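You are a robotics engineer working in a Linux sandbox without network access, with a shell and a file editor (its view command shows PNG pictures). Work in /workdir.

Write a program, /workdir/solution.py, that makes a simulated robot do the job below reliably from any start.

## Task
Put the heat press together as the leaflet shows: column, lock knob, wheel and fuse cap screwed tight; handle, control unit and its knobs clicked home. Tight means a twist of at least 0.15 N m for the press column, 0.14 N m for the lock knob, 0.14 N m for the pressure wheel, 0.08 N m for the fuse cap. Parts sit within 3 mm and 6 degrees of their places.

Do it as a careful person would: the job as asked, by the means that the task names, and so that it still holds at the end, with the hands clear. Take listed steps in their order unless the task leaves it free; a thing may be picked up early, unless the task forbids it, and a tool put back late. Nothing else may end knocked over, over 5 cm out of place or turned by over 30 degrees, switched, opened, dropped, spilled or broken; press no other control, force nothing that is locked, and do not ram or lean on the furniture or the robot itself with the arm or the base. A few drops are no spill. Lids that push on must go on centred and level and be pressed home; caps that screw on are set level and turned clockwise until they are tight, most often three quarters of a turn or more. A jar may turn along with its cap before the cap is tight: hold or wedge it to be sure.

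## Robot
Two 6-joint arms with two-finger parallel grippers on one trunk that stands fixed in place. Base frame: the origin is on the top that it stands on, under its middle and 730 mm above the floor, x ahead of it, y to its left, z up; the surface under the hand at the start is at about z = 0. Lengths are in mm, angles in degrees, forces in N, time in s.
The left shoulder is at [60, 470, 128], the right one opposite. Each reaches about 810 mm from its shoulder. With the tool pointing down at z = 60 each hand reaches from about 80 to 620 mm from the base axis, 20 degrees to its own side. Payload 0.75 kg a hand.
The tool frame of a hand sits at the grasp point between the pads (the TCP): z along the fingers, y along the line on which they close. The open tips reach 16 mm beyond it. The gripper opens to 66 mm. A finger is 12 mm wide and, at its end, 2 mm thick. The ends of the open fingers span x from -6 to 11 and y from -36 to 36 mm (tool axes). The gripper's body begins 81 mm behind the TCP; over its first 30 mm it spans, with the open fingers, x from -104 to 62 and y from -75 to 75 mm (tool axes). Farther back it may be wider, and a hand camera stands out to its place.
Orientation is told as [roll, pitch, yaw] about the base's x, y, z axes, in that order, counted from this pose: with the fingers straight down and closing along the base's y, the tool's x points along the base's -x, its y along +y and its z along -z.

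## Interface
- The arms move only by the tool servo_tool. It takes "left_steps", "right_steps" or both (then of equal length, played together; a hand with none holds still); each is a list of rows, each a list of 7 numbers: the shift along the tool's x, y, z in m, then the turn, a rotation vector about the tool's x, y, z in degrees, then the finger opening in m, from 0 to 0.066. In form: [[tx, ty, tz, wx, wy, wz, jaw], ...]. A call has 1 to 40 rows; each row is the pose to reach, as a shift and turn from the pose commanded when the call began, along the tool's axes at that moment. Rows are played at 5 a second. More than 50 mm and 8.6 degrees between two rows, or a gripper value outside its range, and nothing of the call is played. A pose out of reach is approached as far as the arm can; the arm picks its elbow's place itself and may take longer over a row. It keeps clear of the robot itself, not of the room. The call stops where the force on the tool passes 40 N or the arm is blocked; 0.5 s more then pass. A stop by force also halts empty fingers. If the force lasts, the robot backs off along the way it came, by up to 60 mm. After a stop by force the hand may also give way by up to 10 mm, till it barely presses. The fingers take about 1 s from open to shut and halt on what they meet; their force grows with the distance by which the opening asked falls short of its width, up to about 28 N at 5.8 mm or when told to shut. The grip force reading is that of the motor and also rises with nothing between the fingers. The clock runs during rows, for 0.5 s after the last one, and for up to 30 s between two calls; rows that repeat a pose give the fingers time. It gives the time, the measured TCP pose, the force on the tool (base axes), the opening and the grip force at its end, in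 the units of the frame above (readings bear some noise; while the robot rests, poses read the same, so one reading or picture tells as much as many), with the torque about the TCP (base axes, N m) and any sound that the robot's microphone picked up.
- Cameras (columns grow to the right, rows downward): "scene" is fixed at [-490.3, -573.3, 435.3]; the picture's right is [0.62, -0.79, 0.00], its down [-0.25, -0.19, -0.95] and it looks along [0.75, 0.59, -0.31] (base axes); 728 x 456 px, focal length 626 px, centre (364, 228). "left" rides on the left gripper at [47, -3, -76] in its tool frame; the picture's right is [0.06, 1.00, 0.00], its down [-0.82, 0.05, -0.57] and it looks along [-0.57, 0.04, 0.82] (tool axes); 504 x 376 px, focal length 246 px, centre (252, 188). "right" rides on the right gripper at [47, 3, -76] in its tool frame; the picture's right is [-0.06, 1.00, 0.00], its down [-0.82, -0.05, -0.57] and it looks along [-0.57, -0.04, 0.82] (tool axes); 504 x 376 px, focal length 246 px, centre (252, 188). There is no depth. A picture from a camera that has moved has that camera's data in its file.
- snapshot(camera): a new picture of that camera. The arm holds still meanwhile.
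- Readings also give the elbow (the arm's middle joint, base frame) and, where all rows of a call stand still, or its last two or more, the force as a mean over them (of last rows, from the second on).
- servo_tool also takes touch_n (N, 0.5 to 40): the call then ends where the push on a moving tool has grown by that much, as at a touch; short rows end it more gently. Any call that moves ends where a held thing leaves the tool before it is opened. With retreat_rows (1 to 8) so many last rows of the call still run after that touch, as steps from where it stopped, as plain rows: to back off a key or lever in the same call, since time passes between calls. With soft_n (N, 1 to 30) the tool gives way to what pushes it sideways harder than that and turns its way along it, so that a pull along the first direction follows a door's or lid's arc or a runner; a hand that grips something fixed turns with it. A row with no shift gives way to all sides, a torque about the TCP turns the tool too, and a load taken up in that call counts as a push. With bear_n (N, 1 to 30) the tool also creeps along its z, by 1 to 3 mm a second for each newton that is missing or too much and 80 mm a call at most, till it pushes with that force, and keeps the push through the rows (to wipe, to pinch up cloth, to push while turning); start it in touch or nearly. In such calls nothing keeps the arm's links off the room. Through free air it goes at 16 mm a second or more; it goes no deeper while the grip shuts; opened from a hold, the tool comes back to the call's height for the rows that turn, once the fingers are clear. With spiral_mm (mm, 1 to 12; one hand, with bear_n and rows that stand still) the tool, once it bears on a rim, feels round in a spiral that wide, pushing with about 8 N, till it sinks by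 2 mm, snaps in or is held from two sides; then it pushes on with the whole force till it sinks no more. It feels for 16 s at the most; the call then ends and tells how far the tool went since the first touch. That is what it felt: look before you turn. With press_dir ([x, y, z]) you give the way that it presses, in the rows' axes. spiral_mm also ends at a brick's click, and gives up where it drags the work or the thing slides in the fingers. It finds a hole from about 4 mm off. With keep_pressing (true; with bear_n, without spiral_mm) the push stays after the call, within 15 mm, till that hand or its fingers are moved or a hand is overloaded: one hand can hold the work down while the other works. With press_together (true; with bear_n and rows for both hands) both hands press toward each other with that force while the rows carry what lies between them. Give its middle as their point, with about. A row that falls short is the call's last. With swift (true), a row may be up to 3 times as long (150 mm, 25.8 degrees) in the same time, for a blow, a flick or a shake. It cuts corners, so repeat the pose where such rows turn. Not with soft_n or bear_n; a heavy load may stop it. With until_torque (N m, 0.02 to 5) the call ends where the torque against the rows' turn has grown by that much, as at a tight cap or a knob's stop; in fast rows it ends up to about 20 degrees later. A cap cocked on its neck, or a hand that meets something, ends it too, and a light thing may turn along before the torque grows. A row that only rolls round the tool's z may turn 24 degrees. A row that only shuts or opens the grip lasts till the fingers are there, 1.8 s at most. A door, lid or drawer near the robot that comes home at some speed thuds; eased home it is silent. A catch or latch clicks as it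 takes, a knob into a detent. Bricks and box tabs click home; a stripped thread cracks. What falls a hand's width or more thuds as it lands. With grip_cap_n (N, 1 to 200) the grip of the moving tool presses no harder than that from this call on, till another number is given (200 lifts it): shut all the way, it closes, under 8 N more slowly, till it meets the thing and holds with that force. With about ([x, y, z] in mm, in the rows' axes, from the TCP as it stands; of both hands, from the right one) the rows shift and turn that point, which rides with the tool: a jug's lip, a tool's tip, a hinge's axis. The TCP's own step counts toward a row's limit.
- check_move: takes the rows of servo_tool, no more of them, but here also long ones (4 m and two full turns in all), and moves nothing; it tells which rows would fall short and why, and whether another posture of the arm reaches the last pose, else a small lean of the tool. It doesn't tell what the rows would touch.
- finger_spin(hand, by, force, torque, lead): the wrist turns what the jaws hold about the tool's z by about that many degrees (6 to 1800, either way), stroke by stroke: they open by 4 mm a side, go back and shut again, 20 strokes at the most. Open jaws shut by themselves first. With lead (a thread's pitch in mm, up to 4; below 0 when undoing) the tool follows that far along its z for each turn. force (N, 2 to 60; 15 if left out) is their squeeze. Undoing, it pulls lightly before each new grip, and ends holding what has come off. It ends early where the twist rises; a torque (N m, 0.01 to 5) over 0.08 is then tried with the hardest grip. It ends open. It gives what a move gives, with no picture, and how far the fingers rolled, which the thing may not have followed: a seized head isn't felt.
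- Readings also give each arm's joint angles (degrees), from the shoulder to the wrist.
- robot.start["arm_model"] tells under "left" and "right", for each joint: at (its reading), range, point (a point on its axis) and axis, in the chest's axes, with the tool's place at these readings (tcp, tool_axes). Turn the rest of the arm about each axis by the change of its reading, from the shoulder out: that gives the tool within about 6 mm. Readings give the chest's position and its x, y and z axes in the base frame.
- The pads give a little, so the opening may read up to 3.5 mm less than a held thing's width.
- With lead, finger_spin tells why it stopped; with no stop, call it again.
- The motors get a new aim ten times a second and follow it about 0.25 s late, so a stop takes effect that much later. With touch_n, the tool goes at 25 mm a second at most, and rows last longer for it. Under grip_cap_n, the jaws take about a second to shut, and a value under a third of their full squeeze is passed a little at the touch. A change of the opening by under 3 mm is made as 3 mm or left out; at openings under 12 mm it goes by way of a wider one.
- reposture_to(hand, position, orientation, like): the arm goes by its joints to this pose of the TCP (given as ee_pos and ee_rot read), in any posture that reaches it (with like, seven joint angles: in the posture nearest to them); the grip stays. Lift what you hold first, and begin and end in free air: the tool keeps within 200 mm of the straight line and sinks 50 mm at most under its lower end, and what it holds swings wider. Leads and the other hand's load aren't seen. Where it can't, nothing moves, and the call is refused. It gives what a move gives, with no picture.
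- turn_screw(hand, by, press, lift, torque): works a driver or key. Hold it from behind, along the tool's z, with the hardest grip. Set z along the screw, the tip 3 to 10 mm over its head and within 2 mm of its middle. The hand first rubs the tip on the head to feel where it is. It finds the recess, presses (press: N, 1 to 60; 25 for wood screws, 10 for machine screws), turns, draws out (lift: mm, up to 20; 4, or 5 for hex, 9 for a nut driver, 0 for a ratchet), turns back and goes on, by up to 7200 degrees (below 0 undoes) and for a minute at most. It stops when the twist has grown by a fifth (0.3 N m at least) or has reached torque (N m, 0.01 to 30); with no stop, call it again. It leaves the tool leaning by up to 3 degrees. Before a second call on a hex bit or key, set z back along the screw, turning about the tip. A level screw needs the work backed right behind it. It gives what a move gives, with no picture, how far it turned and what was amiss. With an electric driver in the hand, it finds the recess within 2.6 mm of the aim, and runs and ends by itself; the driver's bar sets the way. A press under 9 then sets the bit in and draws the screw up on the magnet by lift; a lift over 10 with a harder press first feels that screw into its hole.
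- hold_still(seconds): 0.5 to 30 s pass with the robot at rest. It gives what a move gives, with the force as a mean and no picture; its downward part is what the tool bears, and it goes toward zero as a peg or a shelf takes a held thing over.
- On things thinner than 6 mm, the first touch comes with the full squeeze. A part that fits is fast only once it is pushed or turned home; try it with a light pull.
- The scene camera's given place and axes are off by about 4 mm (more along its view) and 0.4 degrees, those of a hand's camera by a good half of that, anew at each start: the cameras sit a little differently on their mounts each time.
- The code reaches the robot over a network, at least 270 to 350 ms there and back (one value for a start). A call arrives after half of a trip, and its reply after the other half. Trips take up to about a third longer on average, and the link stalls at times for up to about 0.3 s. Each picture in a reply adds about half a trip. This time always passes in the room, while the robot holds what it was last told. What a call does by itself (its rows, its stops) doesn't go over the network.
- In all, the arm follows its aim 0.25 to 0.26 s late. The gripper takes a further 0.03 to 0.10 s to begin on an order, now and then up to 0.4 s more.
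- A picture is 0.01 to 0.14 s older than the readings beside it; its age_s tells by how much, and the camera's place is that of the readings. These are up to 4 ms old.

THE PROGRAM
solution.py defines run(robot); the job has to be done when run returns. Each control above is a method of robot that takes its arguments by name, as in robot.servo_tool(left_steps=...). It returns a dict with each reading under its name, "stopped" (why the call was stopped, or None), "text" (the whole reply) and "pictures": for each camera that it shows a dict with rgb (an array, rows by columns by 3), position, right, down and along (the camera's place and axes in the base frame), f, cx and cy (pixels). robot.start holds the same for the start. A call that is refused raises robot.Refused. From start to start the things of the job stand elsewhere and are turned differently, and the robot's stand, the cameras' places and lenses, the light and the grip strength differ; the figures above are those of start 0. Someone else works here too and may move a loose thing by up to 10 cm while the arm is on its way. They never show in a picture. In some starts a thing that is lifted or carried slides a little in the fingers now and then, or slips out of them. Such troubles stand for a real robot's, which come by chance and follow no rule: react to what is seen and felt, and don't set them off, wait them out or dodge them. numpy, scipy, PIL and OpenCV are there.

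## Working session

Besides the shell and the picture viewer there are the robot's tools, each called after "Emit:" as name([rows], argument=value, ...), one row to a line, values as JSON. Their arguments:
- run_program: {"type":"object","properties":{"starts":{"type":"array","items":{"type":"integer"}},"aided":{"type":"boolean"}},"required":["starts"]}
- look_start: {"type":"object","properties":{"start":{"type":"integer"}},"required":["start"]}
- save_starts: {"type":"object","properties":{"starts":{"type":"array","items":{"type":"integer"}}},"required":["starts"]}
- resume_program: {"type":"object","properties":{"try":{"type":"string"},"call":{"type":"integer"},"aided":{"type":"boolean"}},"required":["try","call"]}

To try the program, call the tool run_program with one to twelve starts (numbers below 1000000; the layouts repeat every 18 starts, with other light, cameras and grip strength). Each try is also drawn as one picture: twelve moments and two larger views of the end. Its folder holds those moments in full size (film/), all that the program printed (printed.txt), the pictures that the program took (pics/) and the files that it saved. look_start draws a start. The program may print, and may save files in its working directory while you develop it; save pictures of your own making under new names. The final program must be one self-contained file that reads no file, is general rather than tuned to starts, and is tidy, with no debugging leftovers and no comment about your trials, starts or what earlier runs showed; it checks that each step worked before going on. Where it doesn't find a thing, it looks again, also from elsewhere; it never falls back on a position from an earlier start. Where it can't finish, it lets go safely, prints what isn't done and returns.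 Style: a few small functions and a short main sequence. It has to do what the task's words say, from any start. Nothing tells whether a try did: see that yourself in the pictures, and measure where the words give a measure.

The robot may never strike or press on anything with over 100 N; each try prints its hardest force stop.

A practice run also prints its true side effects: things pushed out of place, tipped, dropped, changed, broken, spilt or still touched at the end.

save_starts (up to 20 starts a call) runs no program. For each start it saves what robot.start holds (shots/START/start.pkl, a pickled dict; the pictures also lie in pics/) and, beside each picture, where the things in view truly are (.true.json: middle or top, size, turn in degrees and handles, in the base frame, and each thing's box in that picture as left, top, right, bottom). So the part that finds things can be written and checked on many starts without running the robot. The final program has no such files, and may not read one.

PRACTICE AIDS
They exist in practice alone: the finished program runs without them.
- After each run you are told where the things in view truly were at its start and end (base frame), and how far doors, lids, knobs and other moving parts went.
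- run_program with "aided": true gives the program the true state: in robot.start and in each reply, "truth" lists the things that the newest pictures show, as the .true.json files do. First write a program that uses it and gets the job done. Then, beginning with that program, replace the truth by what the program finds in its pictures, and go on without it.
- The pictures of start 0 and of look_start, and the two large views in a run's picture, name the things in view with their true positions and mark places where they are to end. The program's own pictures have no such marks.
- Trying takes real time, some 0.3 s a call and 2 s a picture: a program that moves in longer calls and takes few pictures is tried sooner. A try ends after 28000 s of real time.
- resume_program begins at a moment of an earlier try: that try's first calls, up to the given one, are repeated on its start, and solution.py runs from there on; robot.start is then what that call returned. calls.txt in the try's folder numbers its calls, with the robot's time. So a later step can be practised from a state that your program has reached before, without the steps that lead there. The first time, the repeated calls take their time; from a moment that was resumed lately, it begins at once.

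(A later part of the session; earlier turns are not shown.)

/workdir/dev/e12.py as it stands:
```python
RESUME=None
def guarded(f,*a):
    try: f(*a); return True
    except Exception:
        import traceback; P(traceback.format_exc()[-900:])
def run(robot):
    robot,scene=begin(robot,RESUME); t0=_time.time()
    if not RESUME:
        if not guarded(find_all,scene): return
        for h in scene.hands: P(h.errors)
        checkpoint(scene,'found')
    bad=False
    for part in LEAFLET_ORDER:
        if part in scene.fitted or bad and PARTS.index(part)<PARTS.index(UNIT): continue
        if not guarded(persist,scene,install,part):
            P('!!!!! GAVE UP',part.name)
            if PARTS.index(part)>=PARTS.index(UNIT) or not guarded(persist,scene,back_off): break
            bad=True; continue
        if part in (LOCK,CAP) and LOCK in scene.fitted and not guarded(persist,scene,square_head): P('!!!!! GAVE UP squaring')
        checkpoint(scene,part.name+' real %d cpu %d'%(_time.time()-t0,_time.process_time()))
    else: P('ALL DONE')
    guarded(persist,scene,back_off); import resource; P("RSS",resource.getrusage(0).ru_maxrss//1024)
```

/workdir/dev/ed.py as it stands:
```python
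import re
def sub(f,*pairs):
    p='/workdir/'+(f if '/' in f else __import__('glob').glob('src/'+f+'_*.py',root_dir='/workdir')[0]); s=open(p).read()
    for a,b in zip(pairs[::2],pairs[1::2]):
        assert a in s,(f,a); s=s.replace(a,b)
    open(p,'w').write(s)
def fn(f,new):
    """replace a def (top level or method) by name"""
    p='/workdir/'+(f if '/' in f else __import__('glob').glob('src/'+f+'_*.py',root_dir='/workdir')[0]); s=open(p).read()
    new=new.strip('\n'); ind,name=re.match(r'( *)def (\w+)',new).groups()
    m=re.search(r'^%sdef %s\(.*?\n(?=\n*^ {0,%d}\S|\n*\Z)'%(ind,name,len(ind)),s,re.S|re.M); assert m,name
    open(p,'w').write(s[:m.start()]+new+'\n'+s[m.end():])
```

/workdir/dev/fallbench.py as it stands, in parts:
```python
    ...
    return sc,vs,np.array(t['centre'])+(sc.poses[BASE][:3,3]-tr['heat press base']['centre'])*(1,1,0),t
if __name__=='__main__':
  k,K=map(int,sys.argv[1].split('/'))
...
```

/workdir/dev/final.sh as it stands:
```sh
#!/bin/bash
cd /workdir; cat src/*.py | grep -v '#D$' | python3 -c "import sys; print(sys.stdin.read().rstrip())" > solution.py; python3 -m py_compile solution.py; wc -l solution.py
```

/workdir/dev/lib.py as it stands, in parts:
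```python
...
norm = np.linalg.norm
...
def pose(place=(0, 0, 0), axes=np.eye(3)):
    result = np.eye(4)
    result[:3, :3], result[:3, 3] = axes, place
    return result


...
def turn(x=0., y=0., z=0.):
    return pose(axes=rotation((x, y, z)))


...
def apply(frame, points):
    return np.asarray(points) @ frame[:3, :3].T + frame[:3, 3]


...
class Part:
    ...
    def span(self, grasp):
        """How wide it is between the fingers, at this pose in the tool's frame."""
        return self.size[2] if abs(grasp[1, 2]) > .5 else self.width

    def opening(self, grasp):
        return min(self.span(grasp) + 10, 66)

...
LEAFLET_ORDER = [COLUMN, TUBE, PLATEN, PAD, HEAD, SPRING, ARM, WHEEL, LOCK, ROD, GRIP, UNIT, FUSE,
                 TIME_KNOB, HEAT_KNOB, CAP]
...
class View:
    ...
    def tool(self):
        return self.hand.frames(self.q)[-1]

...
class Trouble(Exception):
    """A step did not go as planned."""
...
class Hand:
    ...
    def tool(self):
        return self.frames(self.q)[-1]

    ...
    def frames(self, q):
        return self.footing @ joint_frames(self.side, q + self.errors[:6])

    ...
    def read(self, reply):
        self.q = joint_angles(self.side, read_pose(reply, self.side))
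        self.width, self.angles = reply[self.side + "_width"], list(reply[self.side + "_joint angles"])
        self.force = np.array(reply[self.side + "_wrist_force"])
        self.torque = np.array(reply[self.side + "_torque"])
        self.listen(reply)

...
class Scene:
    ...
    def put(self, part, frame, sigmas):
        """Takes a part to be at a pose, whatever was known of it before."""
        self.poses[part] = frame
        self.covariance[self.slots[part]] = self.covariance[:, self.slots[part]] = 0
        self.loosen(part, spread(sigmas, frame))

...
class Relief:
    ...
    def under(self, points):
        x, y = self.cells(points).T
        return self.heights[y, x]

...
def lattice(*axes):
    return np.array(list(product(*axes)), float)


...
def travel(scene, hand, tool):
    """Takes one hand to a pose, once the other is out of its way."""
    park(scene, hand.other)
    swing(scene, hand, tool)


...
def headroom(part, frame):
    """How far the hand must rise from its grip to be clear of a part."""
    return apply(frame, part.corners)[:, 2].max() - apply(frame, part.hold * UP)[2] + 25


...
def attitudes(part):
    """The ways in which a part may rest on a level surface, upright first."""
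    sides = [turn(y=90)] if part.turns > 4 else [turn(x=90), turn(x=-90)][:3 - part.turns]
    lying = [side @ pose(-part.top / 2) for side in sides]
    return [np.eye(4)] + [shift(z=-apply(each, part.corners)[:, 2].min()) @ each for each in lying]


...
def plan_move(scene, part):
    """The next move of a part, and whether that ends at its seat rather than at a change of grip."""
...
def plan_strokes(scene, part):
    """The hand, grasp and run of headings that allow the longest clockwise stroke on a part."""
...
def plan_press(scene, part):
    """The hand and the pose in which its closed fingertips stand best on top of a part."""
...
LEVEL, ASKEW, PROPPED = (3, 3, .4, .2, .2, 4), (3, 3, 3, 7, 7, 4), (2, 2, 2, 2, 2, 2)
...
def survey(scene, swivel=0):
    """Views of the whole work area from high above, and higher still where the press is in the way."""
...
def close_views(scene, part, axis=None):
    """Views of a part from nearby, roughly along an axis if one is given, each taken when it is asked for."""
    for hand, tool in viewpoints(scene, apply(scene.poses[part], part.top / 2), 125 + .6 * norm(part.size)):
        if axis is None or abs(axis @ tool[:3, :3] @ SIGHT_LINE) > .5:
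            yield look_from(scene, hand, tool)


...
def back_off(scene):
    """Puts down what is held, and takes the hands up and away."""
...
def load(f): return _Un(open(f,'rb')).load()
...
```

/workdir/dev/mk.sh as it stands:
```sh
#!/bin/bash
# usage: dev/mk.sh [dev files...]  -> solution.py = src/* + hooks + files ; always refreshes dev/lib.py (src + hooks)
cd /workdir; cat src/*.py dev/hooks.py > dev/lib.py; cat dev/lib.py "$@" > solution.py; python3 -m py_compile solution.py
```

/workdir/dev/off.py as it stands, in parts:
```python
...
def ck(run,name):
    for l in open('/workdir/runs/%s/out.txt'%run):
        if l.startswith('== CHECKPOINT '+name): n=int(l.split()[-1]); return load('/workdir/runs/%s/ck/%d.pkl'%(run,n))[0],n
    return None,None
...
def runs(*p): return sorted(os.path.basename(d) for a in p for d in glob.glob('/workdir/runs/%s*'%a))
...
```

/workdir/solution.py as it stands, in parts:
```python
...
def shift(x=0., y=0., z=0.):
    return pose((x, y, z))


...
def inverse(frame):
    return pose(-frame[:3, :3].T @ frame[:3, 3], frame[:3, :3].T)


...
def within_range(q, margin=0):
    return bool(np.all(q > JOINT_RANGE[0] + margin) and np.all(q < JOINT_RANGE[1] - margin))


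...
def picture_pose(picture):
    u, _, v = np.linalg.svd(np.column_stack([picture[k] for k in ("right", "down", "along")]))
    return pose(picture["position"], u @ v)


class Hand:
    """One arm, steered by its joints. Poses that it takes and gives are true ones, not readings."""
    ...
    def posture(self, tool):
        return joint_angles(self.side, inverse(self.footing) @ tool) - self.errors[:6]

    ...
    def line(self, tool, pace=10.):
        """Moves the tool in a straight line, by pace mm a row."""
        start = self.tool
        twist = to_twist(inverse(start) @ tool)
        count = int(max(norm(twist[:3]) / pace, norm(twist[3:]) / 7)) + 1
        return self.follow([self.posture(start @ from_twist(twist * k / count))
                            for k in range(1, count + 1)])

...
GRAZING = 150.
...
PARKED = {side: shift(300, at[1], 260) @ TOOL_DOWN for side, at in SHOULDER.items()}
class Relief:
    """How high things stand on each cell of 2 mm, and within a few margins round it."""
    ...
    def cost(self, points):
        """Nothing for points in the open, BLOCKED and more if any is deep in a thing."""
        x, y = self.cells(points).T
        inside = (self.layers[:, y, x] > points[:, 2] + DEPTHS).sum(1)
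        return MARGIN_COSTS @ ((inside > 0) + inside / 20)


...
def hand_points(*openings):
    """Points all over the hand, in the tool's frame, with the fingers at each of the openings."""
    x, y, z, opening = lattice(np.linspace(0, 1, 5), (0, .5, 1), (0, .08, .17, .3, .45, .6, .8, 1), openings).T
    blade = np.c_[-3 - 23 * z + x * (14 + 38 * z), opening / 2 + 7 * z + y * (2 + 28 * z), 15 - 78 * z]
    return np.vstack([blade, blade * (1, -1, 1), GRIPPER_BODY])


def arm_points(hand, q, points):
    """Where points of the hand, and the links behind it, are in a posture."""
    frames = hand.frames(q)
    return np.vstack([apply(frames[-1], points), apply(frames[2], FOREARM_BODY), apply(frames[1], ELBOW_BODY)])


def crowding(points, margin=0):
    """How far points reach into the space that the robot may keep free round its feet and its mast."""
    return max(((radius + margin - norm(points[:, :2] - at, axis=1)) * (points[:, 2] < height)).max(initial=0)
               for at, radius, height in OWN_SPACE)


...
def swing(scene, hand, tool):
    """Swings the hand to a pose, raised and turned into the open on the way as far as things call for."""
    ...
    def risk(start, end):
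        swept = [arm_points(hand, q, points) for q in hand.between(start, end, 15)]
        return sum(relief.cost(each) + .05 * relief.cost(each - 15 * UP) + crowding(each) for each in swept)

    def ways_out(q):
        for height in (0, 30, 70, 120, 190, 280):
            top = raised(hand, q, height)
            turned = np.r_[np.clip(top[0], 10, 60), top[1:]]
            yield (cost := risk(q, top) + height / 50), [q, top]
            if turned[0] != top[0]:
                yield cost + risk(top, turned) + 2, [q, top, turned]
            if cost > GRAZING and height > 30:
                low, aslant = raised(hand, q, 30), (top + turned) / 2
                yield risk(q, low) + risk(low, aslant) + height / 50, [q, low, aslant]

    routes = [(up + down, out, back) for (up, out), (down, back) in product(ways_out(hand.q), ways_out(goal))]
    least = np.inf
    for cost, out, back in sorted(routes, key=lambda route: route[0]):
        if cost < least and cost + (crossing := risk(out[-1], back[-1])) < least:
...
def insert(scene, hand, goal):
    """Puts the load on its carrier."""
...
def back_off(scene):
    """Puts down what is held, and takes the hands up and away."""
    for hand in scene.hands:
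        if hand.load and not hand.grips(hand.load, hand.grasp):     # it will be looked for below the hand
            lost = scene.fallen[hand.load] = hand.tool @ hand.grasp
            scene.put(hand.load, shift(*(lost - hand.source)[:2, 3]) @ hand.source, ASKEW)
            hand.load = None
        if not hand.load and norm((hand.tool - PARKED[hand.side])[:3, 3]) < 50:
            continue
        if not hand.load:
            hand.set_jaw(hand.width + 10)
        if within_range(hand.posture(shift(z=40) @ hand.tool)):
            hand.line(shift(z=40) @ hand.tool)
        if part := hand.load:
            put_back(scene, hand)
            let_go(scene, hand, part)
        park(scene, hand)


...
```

View /workdir/runs/055_start94/film.png

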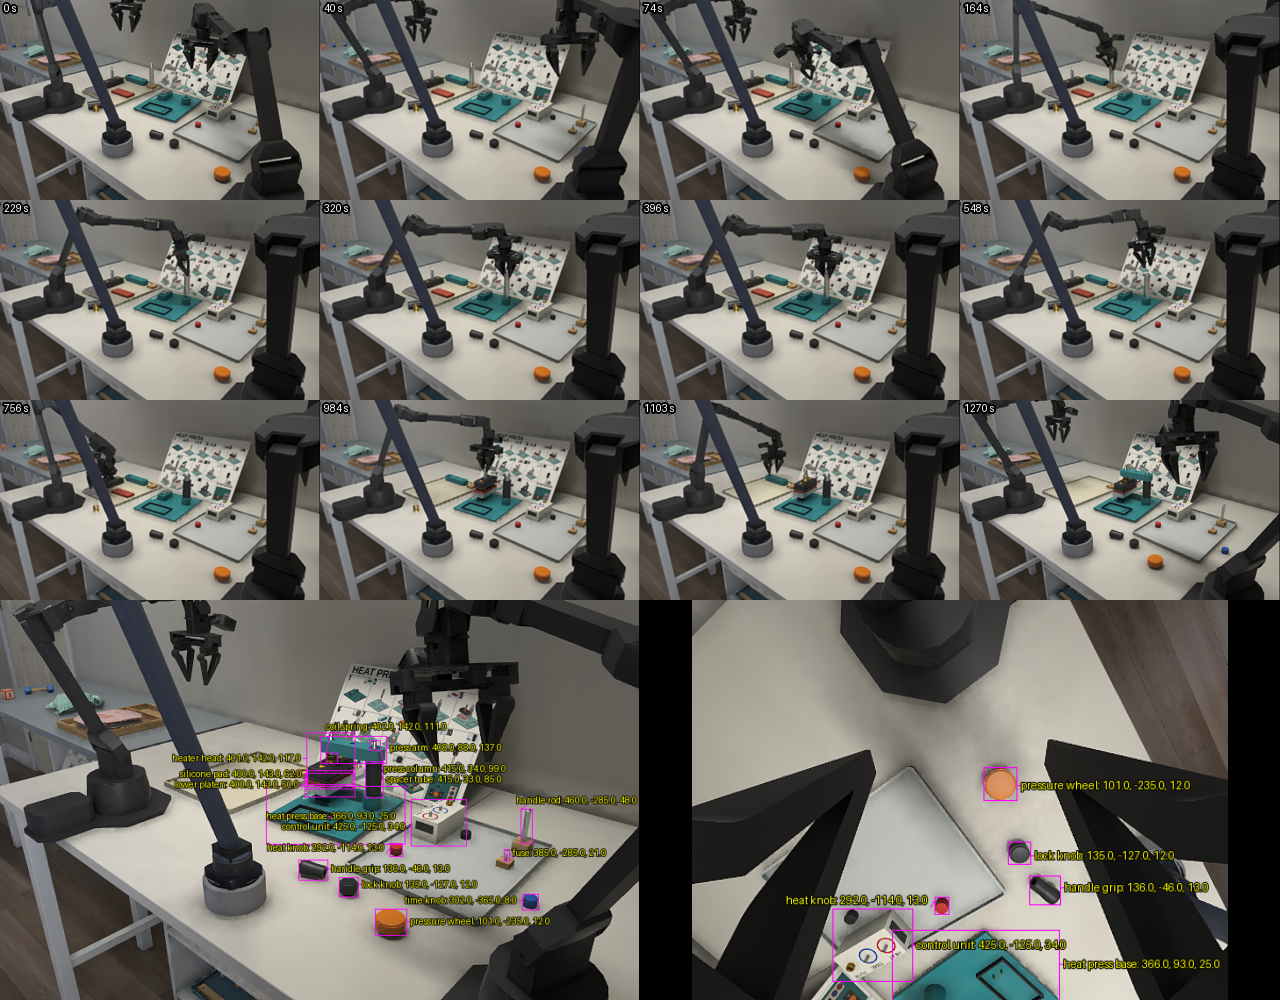

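```bash
cd /workdir; dev/mk.sh dev/e12.py; cp dev/final_v1.py solution.py; cat > /tmp/v.py <<'EOF'
import sys; sys.path.insert(0,'/workdir/dev')
from off import *
import json
sc=load('runs/054_start92/ck/%d.pkl'%sorted(int(f.split('/')[-1][:-4]) for f in glob.glob('runs/054_start92/ck/*.pkl'))[-1])[0]
h=sc.hands[1]; h.errors*=0
pic=json.load(open('runs/055_start94/pics/636_right.json')); T=picture_pose(pic)@inverse(h.given_mount); print(T.round(2))
rel=Relief(sc); pts=hand_points(66)
lib.P=print; lib.Hand.follow=lambda s,q,**k:print('   ok',len(q))
for up in (0,40,80,160,320):
    q=h.q=h.posture(shift(z=up)@T); A=arm_points(h,q,pts); print(up,q.round(),'cost',rel.cost(A),'crowd',crowding(A),'elbow',A[-2:].round().tolist())
    try: swing(sc,h,PARKED['right'])
    except Trouble as e: print('   ',e)
EOF
python3 /tmp/v.py
```

```text
[[  -0.51   -0.84   -0.19  102.24]
 [  -0.79    0.55   -0.27 -313.84]
 [   0.33    0.01   -0.94   54.45]
 [   0.      0.      0.      1.  ]]
0 [ 69. -13. 142.   5.  69.  10.] cost 1.5750000000000002 crowd 6.560600139853406 elbow [[53.0, -614.0, 435.0], [-31.0, -582.0, 435.0]]
   ok 20
40 [ 69. -18. 138.   5.  79.  10.] cost 1245.825 crowd -0.0 elbow [[43.0, -641.0, 421.0], [-41.0, -609.0, 421.0]]
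   travel risk 7903.2125000000015 7899.412500000001
    the right hand has no free way
80 [ 69. -22. 132.   5.  88.  11.] cost 1305.15 crowd -0.0 elbow [[36.0, -659.0, 409.0], [-48.0, -626.0, 409.0]]
   travel risk 11787.739999999996 11783.939999999997
    the right hand has no free way
160 [ 69. -25. 119.   5. 104.  13.] cost 1305.15 crowd -0.0 elbow [[30.0, -674.0, 397.0], [-54.0, -642.0, 397.0]]
   travel risk 11910.589999999997 11906.789999999997
    the right hand has no free way
320 [ 69. -20.  83.   7. 135.  16.] cost 1245.9 crowd -0.0 elbow [[40.0, -648.0, 416.0], [-44.0, -616.0, 416.0]]
   travel risk 6586.608750000001 0.0
   ok 15
```

```bash
cd /workdir; cat > dev/fuzz.py <<'EOF'
"""offline: moves a part to random places and walks the planned motions with a fake robot"""
import sys,time; sys.path.insert(0,'/workdir/dev')
from off import *
LOG=[]; lib.P=lambda *a:LOG.append(a)
def follow(s,q,**k): s.q=np.array(q[-1])
lib.Hand.follow=follow; lib.Hand.allows=lambda *a:True; lib.Hand.look=lambda s:None
def set_jaw(s,o,**k): s.jaw=s.width=float(np.clip(o,0,66))
lib.Hand.set_jaw=set_jaw
lib.sight_load=lambda *a:None
def lower(sc,h,goal,*a,**k): h.q=h.posture(goal@inverse(h.grasp)); return 0
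lib.lower=lower
def scenes(r):
    for run in runs(r):
        for m in re.finditer(r'CHECKPOINT (.*?) real .* call (\d+)',open('runs/%s/out.txt'%run).read()): yield run,int(m[2])
S=list(scenes('054'))+list(scenes('049'))
def one(seed):
    rng=np.random.default_rng(seed); run,n=S[rng.integers(len(S))]; sc=load('runs/%s/ck/%d.pkl'%(run,n))[0]; sc.fallen={}
    todo=[p for p in LEAFLET_ORDER if p not in sc.fitted and p in sc.poses]
    if not todo or todo[0].stand or todo[0] is not LEAFLET_ORDER[len(sc.fitted)-1]: return
    part=todo[0]; rel=Relief(sc,but=part); old=sc.poses[part]
    for _ in range(50):
        d=rng.uniform(-100,100,2); T=shift(*d)@old
        if norm(d)>100: continue
        g=rel.under(apply(T,lattice(*(np.linspace(-1,1,15),)*2,[0])*(np.ptp(part.corners,axis=0).max()/2+4)*(1,1,0)+part.top/2)) if not part.long else rel.under(apply(T,part.cloud*1.08))
        if np.ptp(g)<1 and g[0]<10: break
    else: return
    att=max(attitudes(part),key=lambda a:a[2,:3]@T[2,:3]); T[2,3]+=g[0]-apply(T,part.corners)[:,2].min(); sc.poses[part]=T
    for h in sc.hands: h.shunned=[]; h.jaw=h.width=66
    mode=rng.integers(4); step='views'; LOG.clear(); tag='%d %s %s at %s mode %d'%(seed,run[-2:],part.name,T[:2,3].round(),mode)
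    try:
        k=len(list(islice(close_views(sc,part),2)))
        if k<2: print(tag,'only',k,'views',flush=True)
        if mode==0: step='survey'; v=survey(sc,rng.choice([0,70,-70])); len(v)<12 and print(tag,'survey',len(v),flush=True)
        step='plan'; plan,final=plan_move(sc,part); h=plan.hand; tool=plan.source@inverse(plan.grasp)
        step='hover'; h.jaw=h.width=part.opening(plan.grasp); travel(sc,h,shift(z=headroom(part,plan.source))@tool)
        if mode>=2:
            h.q=h.posture(tool)
        if mode==3:
            h.load,h.grasp,h.source=part,plan.grasp,plan.source; h.width=part.span(h.grasp); h.jaw=0; del sc.poses[part]; h.q=h.posture(shift(z=30)@tool)
            step='carry'; travel(sc,h,shift(z=(part.entry-part.rest+18) if final else 25)@plan.goal@inverse(h.grasp))
        step='back'
        for a in range(3):
            try: back_off(sc); break
            except Trouble as e:
                if a==2: raise
                print(tag,'back_off retry',e,flush=True)
    except Trouble as e: print(tag,step,'TROUBLE',e,flush=True)
    r=[a for a in LOG if a[0]=='   travel risk' and a[1]>900]
    if r: print(tag,'risk',[(round(a[1]),round(a[2])) for a in r],flush=True)
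    return True
if __name__=='__main__':
    t0=time.time(); n=0
    if sys.argv[1]=='-':
        for s in sys.argv[2:]: one(int(s))
        sys.exit()
    for seed in range(int(sys.argv[1]),10**6):
        if time.time()-t0>float(sys.argv[2]): break
        n+=bool(one(seed))
    print('cases',n,'to seed',seed)
EOF
(python3 dev/fuzz.py 0 420 > /tmp/f0 2>&1 & python3 dev/fuzz.py 10000 420 > /tmp/f1 2>&1; wait; cat /tmp/f0 /tmp/f1 | cut -c1-170)
```

```text
67 77 handle grip at [ 137. -321.] mode 1 back_off retry the right hand has no free way
67 77 handle grip at [ 137. -321.] mode 1 back_off retry the right hand has no free way
67 77 handle grip at [ 137. -321.] mode 1 back TROUBLE the right hand has no free way
67 77 handle grip at [ 137. -321.] mode 1 risk [(1324, 1320), (5241, 5241), (5274, 5274)]
113 87 time knob at [ 202. -582.] mode 0 only 0 views
cases 160 to seed 196
10155 75 silicone pad at [341. 463.] mode 0 plan TROUBLE neither hand can take the silicone pad to its place
cases 169 to seed 10216
```

```bash
cd /workdir; cat > /tmp/e.py <<'EOF'
import sys; sys.path.insert(0,'/workdir/dev')
from ed import *
sub('j','''        if within_range(hand.posture(shift(z=40) @ hand.tool)):
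            hand.line(shift(z=40) @ hand.tool)
''','''        higher = hand.posture(shift(z=40) @ hand.tool)
        if within_range(higher) and Relief(scene).cost(arm_points(hand, higher, np.zeros((0, 3)))) < GRAZING:
            hand.line(shift(z=40) @ hand.tool)
''')
sub('g','''                yield risk(q, low) + risk(low, aslant) + height / 50, [q, low, aslant]
''','''                yield risk(q, low) + risk(low, aslant) + height / 50, [q, low, aslant]
            if top[1] < -11:        # with the upper arm leaning back, the elbow may be at the wall
                unfolded = top + (top[1] + 11) * np.array([0, -1, 1, 0, 0, 0])
                yield risk(q, unfolded) + height / 50 + 20, [q, unfolded]
''')
EOF
python3 /tmp/e.py; dev/mk.sh dev/e12.py; cp dev/final_v1.py solution.py; python3 /tmp/v.py | grep -v "^ *\[" ; python3 dev/fuzz.py - 67
```

```text
0 [ 69. -13. 142.   5.  69.  10.] cost 1.5750000000000002 crowd 6.560600139853406 elbow [[53.0, -614.0, 435.0], [-31.0, -582.0, 435.0]]
   ok 20
40 [ 69. -18. 138.   5.  79.  10.] cost 1245.825 crowd -0.0 elbow [[43.0, -641.0, 421.0], [-41.0, -609.0, 421.0]]
   travel risk 1337.6825000000001 0.0
   ok 16
80 [ 69. -22. 132.   5.  88.  11.] cost 1305.15 crowd -0.0 elbow [[36.0, -659.0, 409.0], [-48.0, -626.0, 409.0]]
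   travel risk 2645.8775000000005 0.0
   ok 16
160 [ 69. -25. 119.   5. 104.  13.] cost 1305.15 crowd -0.0 elbow [[30.0, -674.0, 397.0], [-54.0, -642.0, 397.0]]
   travel risk 5324.7425 0.0
   ok 15
320 [ 69. -20.  83.   7. 135.  16.] cost 1245.9 crowd -0.0 elbow [[40.0, -648.0, 416.0], [-44.0, -616.0, 416.0]]
   travel risk 3955.6475000000005 0.0
   ok 14
```

```bash
cd /workdir; python3 - <<'EOF'
import sys; sys.path.insert(0,'/workdir/dev')
from ed import *
sub('dev/fuzz.py','''        step='back'
''','''            if final and rng.random()<.5: h.q=h.posture(shift(z=part.entry-part.rest)@plan.goal@inverse(h.grasp))
            elif final and (part.pressed or part.twist) and rng.random()<.8:
                sc.put(part,plan.goal,LEVEL); h.load=None; h.jaw=h.width=part.opening(plan.grasp); sc.fitted.append(part); h.q=h.posture(shift(z=headroom(part,plan.goal))@plan.goal@inverse(h.grasp))
                step='inspect'; k=len(list(islice(close_views(sc,part),4)))
                if k<3: print(tag,'only',k,'views seated',flush=True)
                step='fasten'
                if part.pressed: h,t=plan_press(sc,part); h.jaw=h.width=0; travel(sc,h,shift(z=part.rest+25)@t); h.q=h.posture(t)
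                else:
                    h,g,hs=plan_strokes(sc,part); h.jaw=h.width=part.opening(g); t=lambda a:pose(sc.poses[part][:3,3])@turn(z=a)@inverse(g)
                    travel(sc,h,shift(z=headroom(part,sc.poses[part]))@t(hs[0])); h.q=h.posture(t(rng.choice(hs)))
        step='back'
''','mode=rng.integers(4)','mode=min(rng.integers(6),3)')
EOF
(python3 dev/fuzz.py 20000 540 > /tmp/f0 2>&1 & python3 dev/fuzz.py 30000 540 > /tmp/f1 2>&1; wait; cat /tmp/f0 /tmp/f1 | cut -c1-170)
```

```text
20029 86 handle grip at [ -10. -191.] mode 0 back_off retry the right hand has no free way
20029 86 handle grip at [ -10. -191.] mode 0 back_off retry the right hand has no free way
20029 86 handle grip at [ -10. -191.] mode 0 risk [(4280, 4274), (5678, 5674)]
cases 94 to seed 20111
30059 75 handle grip at [-53. -82.] mode 3 only 1 views
30059 75 handle grip at [-53. -82.] mode 3 back_off retry the right hand has no free way
30059 75 handle grip at [-53. -82.] mode 3 back_off retry the right hand has no free way
30059 75 handle grip at [-53. -82.] mode 3 back TROUBLE the right hand has no free way
30059 75 handle grip at [-53. -82.] mode 3 risk [(82871, 0), (82885, 0), (51316, 50702), (60719, 60283), (74873, 74433)]
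cases 82 to seed 30099
```

```bash
cd /workdir; cat > /tmp/v2.py <<'EOF'
import sys; sys.path.insert(0,'/workdir/dev')
import fuzz; from fuzz import *
sw=lib.swing
def swing_(sc,h,tool):
    rel=Relief(sc); pts=hand_points(max(h.width,h.jaw)); q=h.q.copy(); LOG.clear()
    try: sw(sc,h,tool); r='ok'
    except Trouble: r='NOWAY'
    g=h.posture(tool)
    if r!='ok' or LOG or q[0]>80 or g[0]>80: print(r,h.side,'from',q.round(),h.frames(q)[-1][:3,3].round(),'c%.0f'%rel.cost(arm_points(h,q,pts)),'to',g.round(),tool[:3,3].round(),'c%.0f'%rel.cost(arm_points(h,g,pts)),[np.round(a[1:]) for a in LOG])
    if r!='ok': raise Trouble('x')
lib.swing=swing_
for s in sys.argv[1:]: one(int(s))
EOF
python3 /tmp/v2.py 20029 30059 2>&1 | cut -c1-230
```

```text
ok right from [ -1. -22. 106.   1.  96.  -8.] [ 300. -470.  259.] c0 to [107.  -6. 124.   0.  62. -38.] [ -31. -187.   92.] c0 []
ok right from [107.  -6. 124.   0.  62. -38.] [ -31. -187.   92.] c0 to [108.  -6. 124.   0.  62.  53.] [ -34. -188.   92.] c0 []
ok right from [108.  -6. 124.   0.  62.  53.] [ -34. -188.   92.] c0 to [ -1. -22. 106.   1.  96.  -8.] [ 300. -470.  260.] c0 []
ok right from [ 75.  22.  62.  -0. 112. -70.] [164. -72. 223.] c2 to [125.  17. 111. -25.  84. -39.] [ -37. -185.   56.] c0 [array([512., 316.])]
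NOWAY right from [125.  13. 109. -25.  91. -42.] [ -37. -185.   96.] c0 to [ -1. -22. 106.   1.  96.  -8.] [ 300. -470.  260.] c0 [array([4280., 4274.])]
20029 86 handle grip at [ -10. -191.] mode 0 back_off retry x
NOWAY right from [125.  10. 105. -25.  97. -45.] [ -37. -185.  136.] c0 to [ -1. -22. 106.   1.  96.  -8.] [ 300. -470.  260.] c0 [array([5678., 5674.])]
20029 86 handle grip at [ -10. -191.] mode 0 back_off retry x
ok right from [125.   7. 100. -26. 104. -48.] [ -37. -185.  176.] c0 to [ -1. -22. 106.   1.  96.  -8.] [ 300. -470.  260.] c0 [array([231.,   0.])]
30059 75 handle grip at [-53. -82.] mode 3 only 1 views
ok right from [  77.    4.  146.  112.   41. -130.] [   4. -114.   54.] c0 to [122.  15. 113. -46.  55. -64.] [-46. -76.  56.] c2 [array([258., 145.])]
ok right from [122.  17. 114. -46.  54. -63.] [-46. -76.  48.] c2 to [ 77.  43.  67. -21.  99. -37.] [228. -64.  48.] c0 [array([82871.,     0.])]
ok right from [ 77.  40.  64. -22. 104. -39.] [228. -64.  88.] c0 to [122.  17. 114. -47.  53. -62.] [-46. -76.  43.] c2 [array([82885.,     0.])]
NOWAY right from [122.  15. 113. -46.  55. -64.] [-46. -76.  56.] c2 to [ -1. -21. 105.   5.  94.   3.] [ 300. -470.  260.] c0 [array([51316., 50702.])]
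30059 75 handle grip at [-53. -82.] mode 3 back_off retry x
NOWAY right from [122.  11. 111. -43.  59. -70.] [-46. -76.  96.] c2 to [ -1. -21. 105.   5.  94.   3.] [ 300. -470.  260.] c0 [array([60719., 60283.])]
30059 75 handle grip at [-53. -82.] mode 3 back_off retry x
NOWAY right from [122.   7. 107. -40.  64. -76.] [-46. -76. 136.] c2 to [ -1. -21. 105.   5.  94.   3.] [ 300. -470.  260.] c0 [array([74873., 74433.])]
30059 75 handle grip at [-53. -82.] mode 3 back TROUBLE x
30059 75 handle grip at [-53. -82.] mode 3 risk [(74873, 74433)]
```

```bash
cd /workdir; dev/final.sh; cp solution.py dev/final_v2.py; diff dev/final_v1.py solution.py; rm -rf src_bak_ctx15; cp -r src src_bak_ctx15; rm -rf runs/054_*/pics
```

```text
1879 solution.py
1013a1014,1016
>             if top[1] < -11:        # with the upper arm leaning back, the elbow may be at the wall
>                 unfolded = top + (top[1] + 11) * np.array([0, -1, 1, 0, 0, 0])
>                 yield risk(q, unfolded) + height / 50 + 20, [q, unfolded]
1841c1844,1845
<         if within_range(hand.posture(shift(z=40) @ hand.tool)):
---
>         higher = hand.posture(shift(z=40) @ hand.tool)
>         if within_range(higher) and Relief(scene).cost(arm_points(hand, higher, np.zeros((0, 3)))) < GRAZING:
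```

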